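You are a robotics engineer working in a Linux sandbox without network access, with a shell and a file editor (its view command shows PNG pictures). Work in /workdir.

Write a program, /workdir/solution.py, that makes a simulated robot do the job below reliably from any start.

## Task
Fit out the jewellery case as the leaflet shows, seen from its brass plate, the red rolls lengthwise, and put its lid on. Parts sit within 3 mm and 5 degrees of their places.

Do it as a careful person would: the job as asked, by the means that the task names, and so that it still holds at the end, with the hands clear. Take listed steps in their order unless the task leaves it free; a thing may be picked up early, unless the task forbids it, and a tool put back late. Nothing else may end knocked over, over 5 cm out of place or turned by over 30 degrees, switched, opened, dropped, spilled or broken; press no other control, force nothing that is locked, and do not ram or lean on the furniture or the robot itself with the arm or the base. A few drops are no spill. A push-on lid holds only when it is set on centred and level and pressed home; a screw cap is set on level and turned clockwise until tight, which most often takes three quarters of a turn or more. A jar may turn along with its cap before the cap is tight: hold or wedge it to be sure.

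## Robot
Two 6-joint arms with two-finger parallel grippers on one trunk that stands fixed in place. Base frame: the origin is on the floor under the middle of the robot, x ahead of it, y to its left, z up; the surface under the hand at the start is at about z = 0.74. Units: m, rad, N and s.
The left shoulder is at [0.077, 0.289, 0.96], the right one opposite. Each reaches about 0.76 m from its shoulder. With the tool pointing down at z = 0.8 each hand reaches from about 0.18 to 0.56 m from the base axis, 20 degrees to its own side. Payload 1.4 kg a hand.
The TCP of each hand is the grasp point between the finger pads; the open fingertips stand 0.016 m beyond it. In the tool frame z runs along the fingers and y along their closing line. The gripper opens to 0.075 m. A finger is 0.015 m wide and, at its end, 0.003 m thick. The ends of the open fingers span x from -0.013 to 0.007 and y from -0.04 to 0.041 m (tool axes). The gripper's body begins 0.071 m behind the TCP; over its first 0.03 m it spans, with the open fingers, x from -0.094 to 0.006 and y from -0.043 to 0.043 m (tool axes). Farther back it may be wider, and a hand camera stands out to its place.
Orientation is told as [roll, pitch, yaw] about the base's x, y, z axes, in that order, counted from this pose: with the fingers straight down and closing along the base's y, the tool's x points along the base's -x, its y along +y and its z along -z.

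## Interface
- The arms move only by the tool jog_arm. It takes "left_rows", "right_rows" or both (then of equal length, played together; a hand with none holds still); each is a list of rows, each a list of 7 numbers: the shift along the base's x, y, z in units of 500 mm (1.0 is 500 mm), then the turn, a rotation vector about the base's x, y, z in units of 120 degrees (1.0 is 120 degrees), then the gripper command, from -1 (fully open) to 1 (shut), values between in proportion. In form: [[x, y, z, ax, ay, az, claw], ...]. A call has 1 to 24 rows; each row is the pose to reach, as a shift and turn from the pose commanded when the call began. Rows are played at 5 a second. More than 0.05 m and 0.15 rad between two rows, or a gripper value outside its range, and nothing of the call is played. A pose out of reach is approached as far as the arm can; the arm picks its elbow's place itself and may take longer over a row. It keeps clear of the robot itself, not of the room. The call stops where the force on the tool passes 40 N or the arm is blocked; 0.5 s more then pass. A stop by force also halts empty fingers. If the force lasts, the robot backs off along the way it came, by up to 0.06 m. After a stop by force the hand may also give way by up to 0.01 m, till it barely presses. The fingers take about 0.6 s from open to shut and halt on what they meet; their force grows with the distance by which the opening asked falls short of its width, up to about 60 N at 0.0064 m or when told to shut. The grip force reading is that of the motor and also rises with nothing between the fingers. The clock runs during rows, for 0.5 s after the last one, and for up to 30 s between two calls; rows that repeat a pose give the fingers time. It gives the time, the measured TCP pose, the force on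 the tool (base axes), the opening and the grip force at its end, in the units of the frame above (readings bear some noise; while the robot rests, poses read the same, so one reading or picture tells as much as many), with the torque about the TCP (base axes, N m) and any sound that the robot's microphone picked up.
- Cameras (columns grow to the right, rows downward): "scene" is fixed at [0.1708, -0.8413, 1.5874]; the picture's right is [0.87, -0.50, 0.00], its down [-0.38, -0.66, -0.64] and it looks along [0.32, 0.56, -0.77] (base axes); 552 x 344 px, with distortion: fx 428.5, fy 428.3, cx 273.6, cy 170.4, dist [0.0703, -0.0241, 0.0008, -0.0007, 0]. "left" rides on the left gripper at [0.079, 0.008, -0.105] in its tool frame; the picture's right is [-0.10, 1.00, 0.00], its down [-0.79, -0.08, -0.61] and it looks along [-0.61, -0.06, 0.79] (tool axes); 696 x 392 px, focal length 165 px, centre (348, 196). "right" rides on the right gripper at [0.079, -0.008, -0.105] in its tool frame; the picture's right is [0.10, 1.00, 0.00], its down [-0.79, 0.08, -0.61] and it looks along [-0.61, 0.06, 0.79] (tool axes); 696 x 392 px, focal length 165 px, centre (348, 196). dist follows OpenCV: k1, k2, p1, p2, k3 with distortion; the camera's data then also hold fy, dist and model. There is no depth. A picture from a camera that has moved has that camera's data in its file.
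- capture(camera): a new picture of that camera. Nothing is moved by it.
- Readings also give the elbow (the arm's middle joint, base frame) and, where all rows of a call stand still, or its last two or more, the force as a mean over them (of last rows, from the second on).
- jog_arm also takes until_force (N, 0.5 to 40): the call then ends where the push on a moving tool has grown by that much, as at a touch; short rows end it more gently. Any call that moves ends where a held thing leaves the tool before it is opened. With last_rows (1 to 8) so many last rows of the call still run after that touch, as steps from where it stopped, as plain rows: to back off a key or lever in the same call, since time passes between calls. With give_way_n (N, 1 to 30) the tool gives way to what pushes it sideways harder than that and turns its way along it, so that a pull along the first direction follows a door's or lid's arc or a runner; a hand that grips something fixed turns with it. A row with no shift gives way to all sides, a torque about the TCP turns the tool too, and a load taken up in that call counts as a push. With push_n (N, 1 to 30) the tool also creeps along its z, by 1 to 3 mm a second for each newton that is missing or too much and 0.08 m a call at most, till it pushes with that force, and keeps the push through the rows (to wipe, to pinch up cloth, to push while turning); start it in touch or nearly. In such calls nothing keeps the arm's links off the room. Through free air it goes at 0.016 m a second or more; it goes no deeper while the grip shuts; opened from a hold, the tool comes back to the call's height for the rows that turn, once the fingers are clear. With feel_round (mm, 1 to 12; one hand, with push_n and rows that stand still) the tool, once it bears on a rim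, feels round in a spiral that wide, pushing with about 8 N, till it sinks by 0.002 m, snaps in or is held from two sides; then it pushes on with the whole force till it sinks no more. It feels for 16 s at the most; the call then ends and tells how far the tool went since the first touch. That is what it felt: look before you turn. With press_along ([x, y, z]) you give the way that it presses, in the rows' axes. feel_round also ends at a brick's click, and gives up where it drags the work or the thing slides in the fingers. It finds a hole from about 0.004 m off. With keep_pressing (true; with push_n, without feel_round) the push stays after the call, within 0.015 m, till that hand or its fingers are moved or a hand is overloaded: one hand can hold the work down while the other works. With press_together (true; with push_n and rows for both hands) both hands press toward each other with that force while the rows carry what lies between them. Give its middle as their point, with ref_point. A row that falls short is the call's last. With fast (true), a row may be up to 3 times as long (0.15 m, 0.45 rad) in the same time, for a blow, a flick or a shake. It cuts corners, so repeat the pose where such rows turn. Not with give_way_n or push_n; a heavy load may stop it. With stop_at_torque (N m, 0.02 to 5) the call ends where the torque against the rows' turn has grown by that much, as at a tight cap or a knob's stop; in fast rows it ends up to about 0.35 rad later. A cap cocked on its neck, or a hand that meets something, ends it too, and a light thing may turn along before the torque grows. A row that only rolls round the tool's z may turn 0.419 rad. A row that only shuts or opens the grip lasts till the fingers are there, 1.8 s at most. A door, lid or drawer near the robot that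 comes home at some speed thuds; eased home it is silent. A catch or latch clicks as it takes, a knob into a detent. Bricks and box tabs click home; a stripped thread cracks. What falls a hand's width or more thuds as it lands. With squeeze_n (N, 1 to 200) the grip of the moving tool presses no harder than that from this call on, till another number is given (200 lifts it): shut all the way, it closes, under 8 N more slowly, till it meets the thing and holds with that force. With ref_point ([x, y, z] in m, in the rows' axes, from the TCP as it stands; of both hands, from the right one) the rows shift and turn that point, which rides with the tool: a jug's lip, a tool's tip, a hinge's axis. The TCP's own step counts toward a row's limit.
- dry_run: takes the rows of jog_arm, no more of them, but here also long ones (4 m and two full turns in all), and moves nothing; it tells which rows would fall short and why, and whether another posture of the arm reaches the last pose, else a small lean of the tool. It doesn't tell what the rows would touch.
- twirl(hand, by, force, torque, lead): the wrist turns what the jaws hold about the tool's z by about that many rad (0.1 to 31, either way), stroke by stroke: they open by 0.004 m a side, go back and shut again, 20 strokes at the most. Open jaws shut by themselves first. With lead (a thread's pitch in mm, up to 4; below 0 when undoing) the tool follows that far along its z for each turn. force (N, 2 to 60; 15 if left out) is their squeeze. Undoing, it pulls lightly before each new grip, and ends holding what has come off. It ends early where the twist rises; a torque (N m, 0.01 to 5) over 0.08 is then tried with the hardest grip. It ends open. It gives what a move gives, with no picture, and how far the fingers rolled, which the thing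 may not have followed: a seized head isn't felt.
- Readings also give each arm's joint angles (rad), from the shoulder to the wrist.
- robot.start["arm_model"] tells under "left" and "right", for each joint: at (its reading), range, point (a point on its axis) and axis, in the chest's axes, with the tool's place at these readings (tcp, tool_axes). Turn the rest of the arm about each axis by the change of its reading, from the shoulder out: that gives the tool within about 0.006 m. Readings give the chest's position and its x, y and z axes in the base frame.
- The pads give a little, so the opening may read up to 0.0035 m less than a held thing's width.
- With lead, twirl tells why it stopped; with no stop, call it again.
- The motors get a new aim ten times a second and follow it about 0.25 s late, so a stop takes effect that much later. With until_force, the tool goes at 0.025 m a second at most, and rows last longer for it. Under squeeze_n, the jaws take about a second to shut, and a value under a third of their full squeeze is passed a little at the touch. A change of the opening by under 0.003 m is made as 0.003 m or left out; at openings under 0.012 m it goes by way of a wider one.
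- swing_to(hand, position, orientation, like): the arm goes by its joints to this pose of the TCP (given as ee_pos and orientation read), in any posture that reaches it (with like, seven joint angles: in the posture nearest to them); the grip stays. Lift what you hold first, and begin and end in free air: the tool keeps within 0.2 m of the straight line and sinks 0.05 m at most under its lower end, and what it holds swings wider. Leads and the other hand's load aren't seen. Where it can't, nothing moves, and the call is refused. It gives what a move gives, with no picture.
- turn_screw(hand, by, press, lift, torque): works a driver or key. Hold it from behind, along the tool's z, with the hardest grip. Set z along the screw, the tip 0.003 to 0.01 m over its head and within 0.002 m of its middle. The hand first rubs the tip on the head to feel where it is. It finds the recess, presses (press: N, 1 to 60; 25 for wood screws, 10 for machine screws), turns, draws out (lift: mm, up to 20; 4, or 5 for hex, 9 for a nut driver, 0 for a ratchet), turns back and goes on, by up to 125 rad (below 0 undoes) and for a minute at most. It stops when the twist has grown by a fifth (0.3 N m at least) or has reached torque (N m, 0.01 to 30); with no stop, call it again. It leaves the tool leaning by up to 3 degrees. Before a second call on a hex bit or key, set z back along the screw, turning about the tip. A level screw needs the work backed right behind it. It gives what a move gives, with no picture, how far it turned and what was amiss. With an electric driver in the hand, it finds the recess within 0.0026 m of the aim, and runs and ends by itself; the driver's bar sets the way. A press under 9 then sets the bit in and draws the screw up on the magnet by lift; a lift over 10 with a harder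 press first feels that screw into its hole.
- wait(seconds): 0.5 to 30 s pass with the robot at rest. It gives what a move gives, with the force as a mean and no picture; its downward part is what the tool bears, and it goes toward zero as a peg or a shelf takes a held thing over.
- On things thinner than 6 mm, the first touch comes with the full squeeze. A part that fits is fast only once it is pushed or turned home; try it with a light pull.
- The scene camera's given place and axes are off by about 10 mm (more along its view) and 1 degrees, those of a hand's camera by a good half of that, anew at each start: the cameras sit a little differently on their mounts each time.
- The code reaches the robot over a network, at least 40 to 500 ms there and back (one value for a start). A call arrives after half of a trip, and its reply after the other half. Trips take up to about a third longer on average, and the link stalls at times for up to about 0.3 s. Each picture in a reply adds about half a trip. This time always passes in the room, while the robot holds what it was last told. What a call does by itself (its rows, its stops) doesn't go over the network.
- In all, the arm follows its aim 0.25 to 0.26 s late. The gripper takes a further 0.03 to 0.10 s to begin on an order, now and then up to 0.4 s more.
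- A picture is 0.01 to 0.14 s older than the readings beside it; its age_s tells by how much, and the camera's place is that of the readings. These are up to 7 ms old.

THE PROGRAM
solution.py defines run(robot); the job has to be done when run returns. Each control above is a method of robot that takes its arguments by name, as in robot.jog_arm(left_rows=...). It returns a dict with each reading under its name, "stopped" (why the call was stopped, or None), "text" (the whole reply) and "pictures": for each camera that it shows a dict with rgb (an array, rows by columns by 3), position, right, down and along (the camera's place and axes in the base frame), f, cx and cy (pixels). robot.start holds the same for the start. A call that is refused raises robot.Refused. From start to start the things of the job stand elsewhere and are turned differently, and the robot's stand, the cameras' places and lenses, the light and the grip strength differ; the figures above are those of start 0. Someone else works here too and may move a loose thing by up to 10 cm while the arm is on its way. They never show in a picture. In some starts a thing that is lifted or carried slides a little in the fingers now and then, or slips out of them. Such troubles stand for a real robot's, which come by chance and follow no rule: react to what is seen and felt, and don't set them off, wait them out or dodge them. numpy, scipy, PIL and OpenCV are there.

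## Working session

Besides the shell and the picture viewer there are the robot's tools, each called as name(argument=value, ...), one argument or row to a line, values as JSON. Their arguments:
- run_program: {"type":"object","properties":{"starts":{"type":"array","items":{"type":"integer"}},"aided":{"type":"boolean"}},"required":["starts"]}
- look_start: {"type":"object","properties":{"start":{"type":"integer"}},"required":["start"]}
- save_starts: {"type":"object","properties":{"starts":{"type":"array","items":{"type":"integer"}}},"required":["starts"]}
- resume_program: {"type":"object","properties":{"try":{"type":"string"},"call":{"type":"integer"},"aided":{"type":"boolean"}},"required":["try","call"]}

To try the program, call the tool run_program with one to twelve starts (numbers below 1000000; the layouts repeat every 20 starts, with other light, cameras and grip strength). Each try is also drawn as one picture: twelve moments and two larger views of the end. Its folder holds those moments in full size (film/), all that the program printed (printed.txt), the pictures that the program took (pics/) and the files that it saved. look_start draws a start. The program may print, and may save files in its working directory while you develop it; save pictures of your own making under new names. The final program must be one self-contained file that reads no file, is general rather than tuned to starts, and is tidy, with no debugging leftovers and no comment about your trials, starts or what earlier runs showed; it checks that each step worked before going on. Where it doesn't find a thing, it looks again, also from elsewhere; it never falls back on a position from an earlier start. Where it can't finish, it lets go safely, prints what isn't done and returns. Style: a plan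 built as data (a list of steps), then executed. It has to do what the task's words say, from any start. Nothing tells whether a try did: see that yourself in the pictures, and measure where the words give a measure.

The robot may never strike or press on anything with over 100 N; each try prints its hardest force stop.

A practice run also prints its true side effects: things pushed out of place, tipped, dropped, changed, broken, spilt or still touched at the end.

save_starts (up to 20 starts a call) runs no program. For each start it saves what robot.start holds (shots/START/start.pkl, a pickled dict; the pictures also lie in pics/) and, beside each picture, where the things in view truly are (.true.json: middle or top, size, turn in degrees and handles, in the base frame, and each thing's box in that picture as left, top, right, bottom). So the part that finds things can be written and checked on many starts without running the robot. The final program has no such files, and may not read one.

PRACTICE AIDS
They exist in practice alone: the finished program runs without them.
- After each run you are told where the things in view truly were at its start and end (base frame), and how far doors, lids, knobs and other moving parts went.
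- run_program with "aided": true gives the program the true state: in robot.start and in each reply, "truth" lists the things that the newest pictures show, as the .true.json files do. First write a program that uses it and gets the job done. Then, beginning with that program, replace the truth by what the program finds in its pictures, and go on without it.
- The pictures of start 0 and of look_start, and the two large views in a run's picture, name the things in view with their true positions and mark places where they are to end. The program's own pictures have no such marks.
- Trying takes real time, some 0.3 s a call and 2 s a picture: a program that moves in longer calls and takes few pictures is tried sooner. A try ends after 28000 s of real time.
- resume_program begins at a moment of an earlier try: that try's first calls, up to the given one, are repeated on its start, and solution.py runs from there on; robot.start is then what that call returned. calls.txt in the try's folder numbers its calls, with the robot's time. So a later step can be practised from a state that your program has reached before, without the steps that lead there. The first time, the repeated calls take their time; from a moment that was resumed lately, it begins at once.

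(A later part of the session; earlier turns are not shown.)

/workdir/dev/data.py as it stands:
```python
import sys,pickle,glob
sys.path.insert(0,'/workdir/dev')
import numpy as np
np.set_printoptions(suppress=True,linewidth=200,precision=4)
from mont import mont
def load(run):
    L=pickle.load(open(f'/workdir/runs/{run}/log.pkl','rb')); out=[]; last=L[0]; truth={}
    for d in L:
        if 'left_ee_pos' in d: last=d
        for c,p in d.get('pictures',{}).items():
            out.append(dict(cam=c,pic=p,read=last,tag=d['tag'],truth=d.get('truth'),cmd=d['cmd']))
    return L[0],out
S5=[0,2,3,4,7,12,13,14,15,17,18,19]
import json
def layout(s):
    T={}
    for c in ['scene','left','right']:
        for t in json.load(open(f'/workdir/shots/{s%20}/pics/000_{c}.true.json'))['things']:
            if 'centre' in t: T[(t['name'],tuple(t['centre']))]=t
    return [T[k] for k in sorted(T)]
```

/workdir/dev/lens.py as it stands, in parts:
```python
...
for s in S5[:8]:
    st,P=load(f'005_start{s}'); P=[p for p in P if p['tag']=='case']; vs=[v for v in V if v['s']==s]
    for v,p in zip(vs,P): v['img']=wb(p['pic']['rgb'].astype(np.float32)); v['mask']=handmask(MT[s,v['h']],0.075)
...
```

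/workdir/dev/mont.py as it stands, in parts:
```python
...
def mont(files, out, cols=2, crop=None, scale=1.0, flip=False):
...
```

View /workdir/v/b.png

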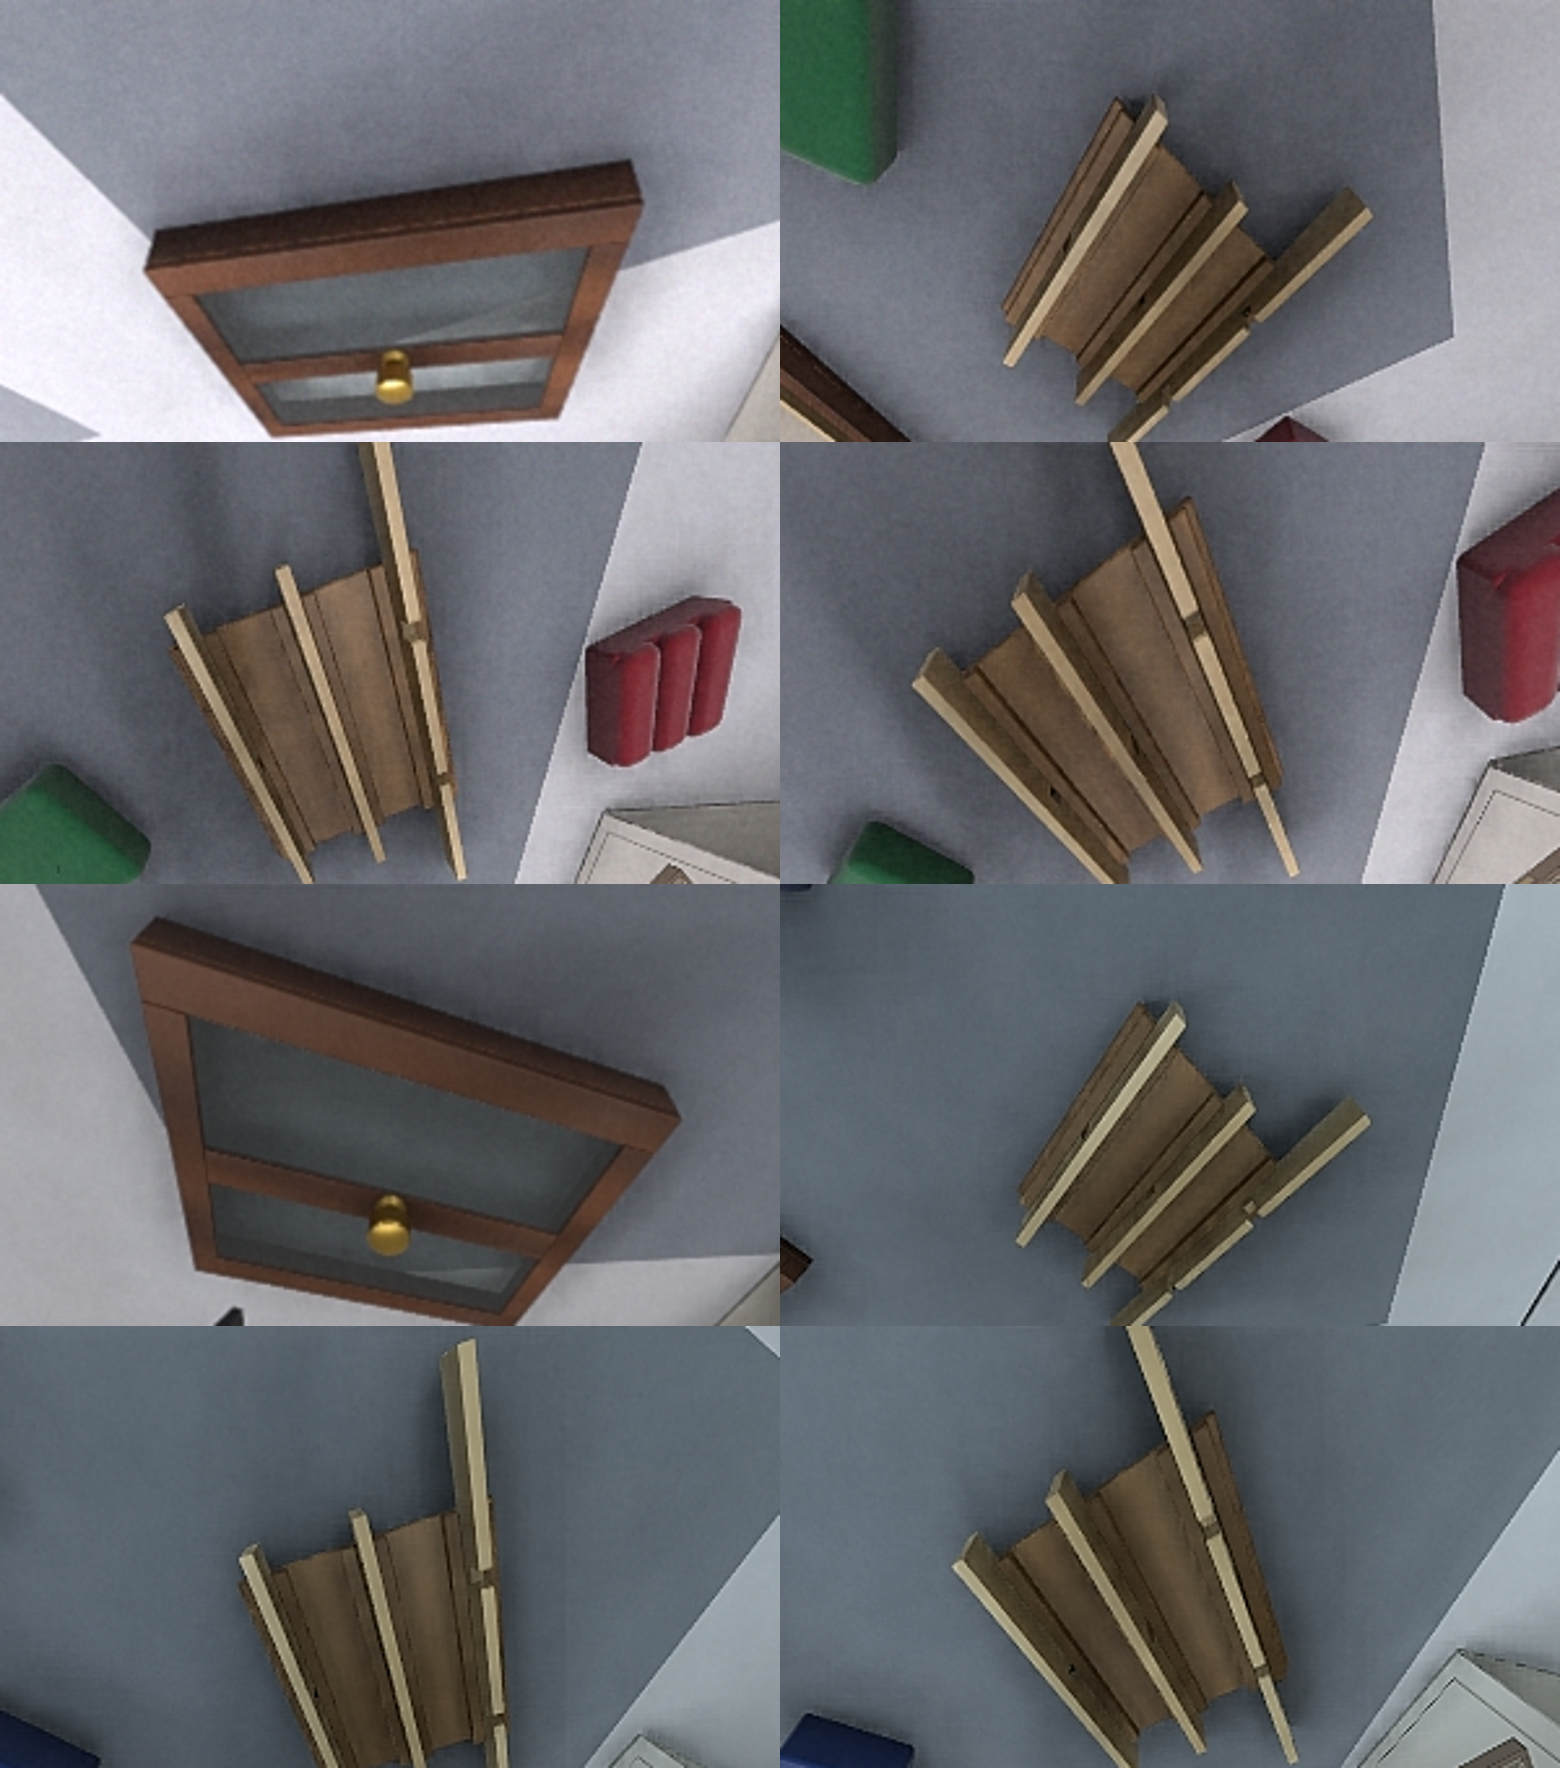

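```bash
cd /workdir; cat > dev/col.py <<'E'
from vis0 import *
H=np.zeros((500,500)); C=np.zeros((500,500,3))
for s in S5:
    st,P=load(f'005_start{s}')
    for h in ('left','right'):
        Q=[p for p in P if p['cam']==h]; G=[]
        for p in Q:
            a=p['pic']['rgb'][:200].reshape(-1,3).astype(float); l=a.mean(1); k=(l>np.percentile(l,70))&(a.max(1)<250)
            G.append(np.r_[np.median(a[k]/l[k,None],0),np.median(l[k]),np.mean(p['pic']['rgb'])])
        G=np.array(G); print(s,h,G[0].round(3),G.mean(0).round(3),G.std(0).round(3))
        for p in Q:
            if p['tag'] in('start','survey','shut'): continue
            im=cv2.GaussianBlur((p['pic']['rgb'][:170,200:500]/G[0,:3]).astype(np.float32),(0,0),1.0).reshape(-1,3); L=np.log(im+8)
            u=np.clip(((L[:,0]-L[:,1])*160+250).astype(int),0,499); v=np.clip((-(L[:,2]-L[:,1])*160+250).astype(int),0,499)
            np.add.at(H,(v,u),1); np.add.at(C,(v,u),im)
A=np.clip(C/np.maximum(H,1)[...,None]*1.4,0,255); B=np.repeat((np.log1p(H)/np.log1p(H).max()*330).clip(0,255)[...,None],3,2)
for X in (A,B):
    for k in range(10,500,80): X[k,::4]=(0,255,255); X[::4,k]=(0,255,255)
mont([A.astype(np.uint8),B.astype(np.uint8)],'v/a.png',scale=1.5)
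E
cd dev; python col.py 2>&1 | tail -30; cd ..; PYTHONPATH=dev python dev/col.py >/dev/null
```

```text
3 left [  0.938   0.998   1.065 169.    118.637] [  0.953   1.      1.048 180.303 120.395] [ 0.016  0.003  0.019 13.661 15.266]
3 right [  0.955   1.004   1.041 215.333 157.362] [  0.969   1.009   1.022 212.044 149.121] [ 0.014  0.005  0.019 10.895 12.939]
4 left [  0.984   1.      1.015 160.667  93.115] [  0.993   1.003   1.004 156.636 102.801] [ 0.015  0.003  0.017 19.843 15.006]
4 right [  0.985   1.002   1.014 163.     99.47 ] [  1.006   1.005   0.989 185.222 109.165] [ 0.015  0.003  0.018 15.381 15.405]
7 left [  0.986   0.984   1.03  193.333 127.296] [  0.993   0.986   1.022 182.111 114.987] [ 0.011  0.003  0.014 12.373 11.322]
7 right [  0.982   0.981   1.036 180.    109.384] [  0.992   0.983   1.024 179.286 128.225] [ 0.014  0.003  0.018 22.835 14.467]
12 left [  0.994   0.988   1.018 170.    115.05 ] [  0.999   0.991   1.01  158.    104.144] [ 0.009  0.003  0.012 11.29  12.291]
12 right [  1.064   0.982   0.955 152.667 101.948] [  1.074   0.985   0.941 162.125 101.259] [ 0.013  0.003  0.017 12.364  9.801]
13 left [  0.939   1.012   1.049 178.333 106.17 ] [  0.945   1.012   1.043 159.848 101.105] [ 0.012  0.003  0.015 13.338  6.717]
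13 right [  0.971   0.992   1.037 141.667  97.901] [  0.989   0.995   1.016 147.689 105.077] [ 0.016  0.004  0.02  13.295  9.833]
14 left [  1.027   1.006   0.966 214.    129.754] [  1.031   1.01    0.958 187.067 113.433] [ 0.014  0.003  0.017 32.019 20.383]
14 right [  0.939   1.016   1.046 177.    118.538] [  0.943   1.019   1.039 143.208 104.478] [ 0.016  0.003  0.02  20.242 12.652]
15 left [  0.961   0.983   1.056 192.333 115.197] [  0.971   0.987   1.042 175.03  112.799] [ 0.017  0.004  0.021 23.957 14.234]
15 right [  0.905   0.987   1.107 121.333  85.874] [  0.92    0.99    1.089 128.267  91.079] [ 0.016  0.005  0.021 19.58   8.865]
17 left [  0.997   0.992   1.011 180.    118.654] [  1.002   0.994   1.004 172.97  110.923] [ 0.011  0.003  0.014 19.117 14.497]
17 right [  0.959   0.996   1.045 151.333  97.793] [  0.969   1.001   1.03  175.267 119.245] [ 0.009  0.004  0.014 19.581 13.571]
18 left [  0.954   0.998   1.048 187.    106.625] [  0.966   1.002   1.031 172.8   104.618] [ 0.012  0.004  0.017 15.028  8.403]
18 right [  0.97    1.003   1.026 167.    105.184] [  0.984   1.008   1.007 180.667 124.245] [ 0.011  0.004  0.015 11.848 12.07 ]
19 left [  0.993   1.005   1.002 140.333 100.491] [  1.006   1.006   0.988 162.5   104.071] [ 0.016  0.002  0.018 19.332 12.67 ]
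19 right [  1.013   1.01    0.977 151.333  91.457] [  1.035   1.013   0.952 191.357 115.2  ] [ 0.012  0.003  0.016 20.194 16.284]
Traceback (most recent call last):
  File "/workdir/dev/col.py", line 19, in <module>
    mont([A.astype(np.uint8),B.astype(np.uint8)],'v/a.png',scale=1.5)
    ~~~~^^^^^^^^^^^^^^^^^^^^^^^^^^^^^^^^^^^^^^^^^^^^^^^^^^^^^^^^^^^^^
  File "/workdir/dev/mont.py", line 13, in mont
    W.save(out)
    ~~~~~~^^^^^
FileNotFoundError: [Errno 2] No such file or directory: 'v/a.png'Traceback (most recent call last):
  File "/workdir/dev/col.py", line 1, in <module>
    from vis0 import *
  File "/workdir/dev/vis0.py", line 2, in <module>
    from a_geom import *
  File "/workdir/src/a_geom.py", line 5, in <module>
    import cv2
ModuleNotFoundError: No module named 'cv2'
```

View /workdir/v/a.png

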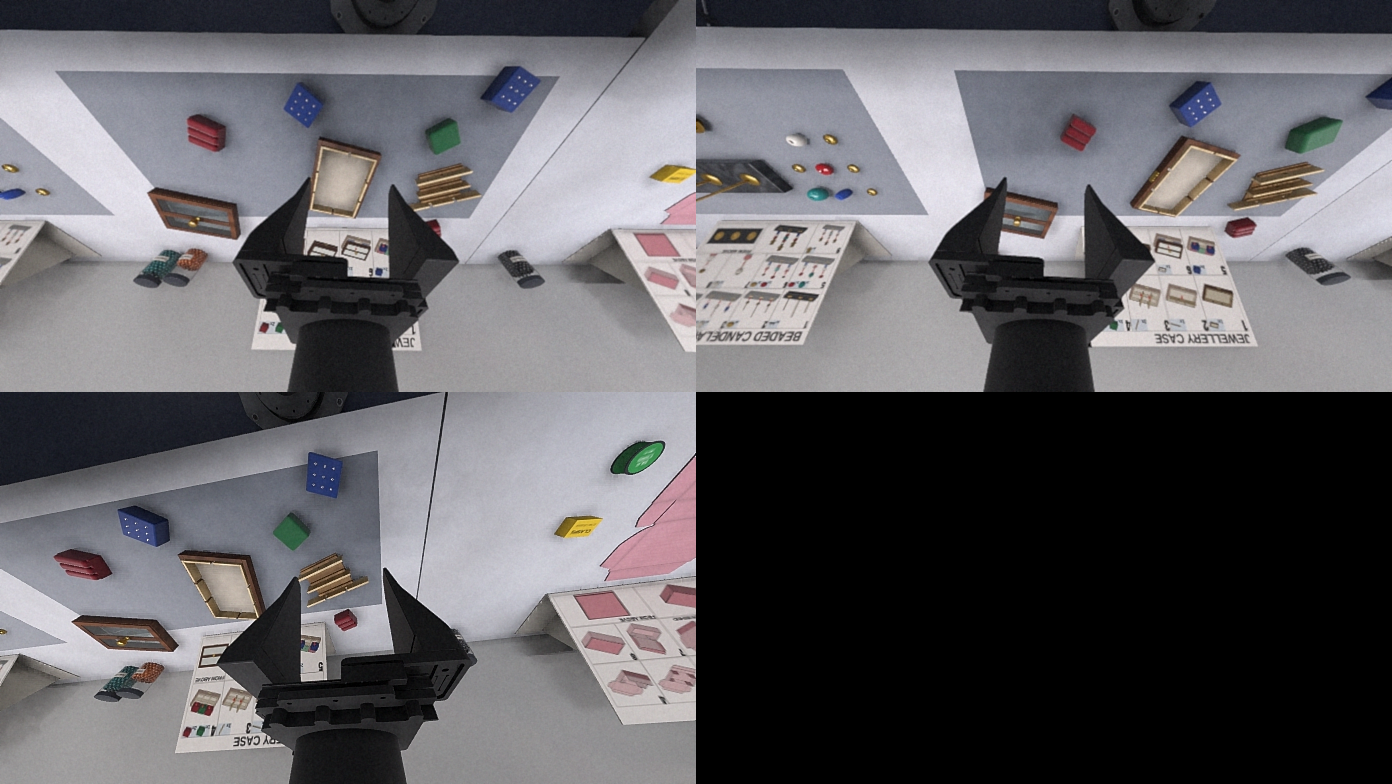

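```bash
cd /workdir; python dev/col.py >/dev/null; python -c "
import pickle; M,x,MT=pickle.load(open('dev/mounts.pkl','rb')); print(x)"; cat dev/base2.py | tail -30; cat runs/006_start5/calls.txt | head -5
```

```text
[  6.68334743   2.47540024   7.13178458   6.79591399 -10.58108524
   7.20848343  19.04361337  -5.71658315 -31.80500525]
class Kin:
    def __init__(s,m,chest=(0,0,0.96)):
        s.at=np.array(m['at'])[IDX]; s.pt=np.array(m['point'])[IDX]+chest; s.ax=np.array(m['axis'])[IDX]
        s.ax/=np.linalg.norm(s.ax,axis=1)[:,None]
        s.tcp=np.array(m['tcp'])+chest; s.R=Rot.from_matrix(np.array(m['tool_axes']).T).as_matrix(); s.rng=np.array(m['range'])[IDX]
    def fk(s,q,jac=False):
        R=np.eye(3);t=np.zeros(3);A=[];P=[]
        for a,p,d in zip(s.ax,s.pt,q-s.at):
            A.append(R@a);P.append(R@p+t)
            r=rv(a*d); t=t+R@(p-r@p); R=R@r
        p=R@s.tcp+t
        if jac:
            A=np.array(A);P=np.array(P)
            return p,R@s.R,np.vstack([np.cross(A,p-P).T,A.T]),A,P
        return p,R@s.R
    def ik(s,p,R,q):
        q=q.copy()
        for i in range(30):
            a,B,J,_,_=s.fk(q,True); e=np.r_[p-a,lg(R@B.T)]
            if abs(e).max()<1e-7: break
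            q+=np.linalg.solve(J.T@J+1e-6*np.eye(6),J.T@e)
        return q

def jrows(D,K,h,qs,tag='j',**kw):
    p0,R0=D.cmd[h]; rows=[]
    for q in qs:
        p,R=K.fk(q); rows.append([*map(float,(p-p0)/0.5),*map(float,lg(R@R0.T)/math.radians(120)),D.g[h]])
    rep=D.r.jog_arm(**{h+'_rows':rows},**kw); D.cmd[h]=(p,R); D.keep(tag,rep,qc=np.array(qs[-1]))
    return rep
def qread(D,K,h): return K.ik(*D.pose(h),np.array(D.last[h+'_joint angles'])[IDX])
1 3.2 s jog_arm
2 4.4 s jog_arm
3 5.6 s jog_arm
4 6.8 s jog_arm
5 8.1 s jog_arm
```

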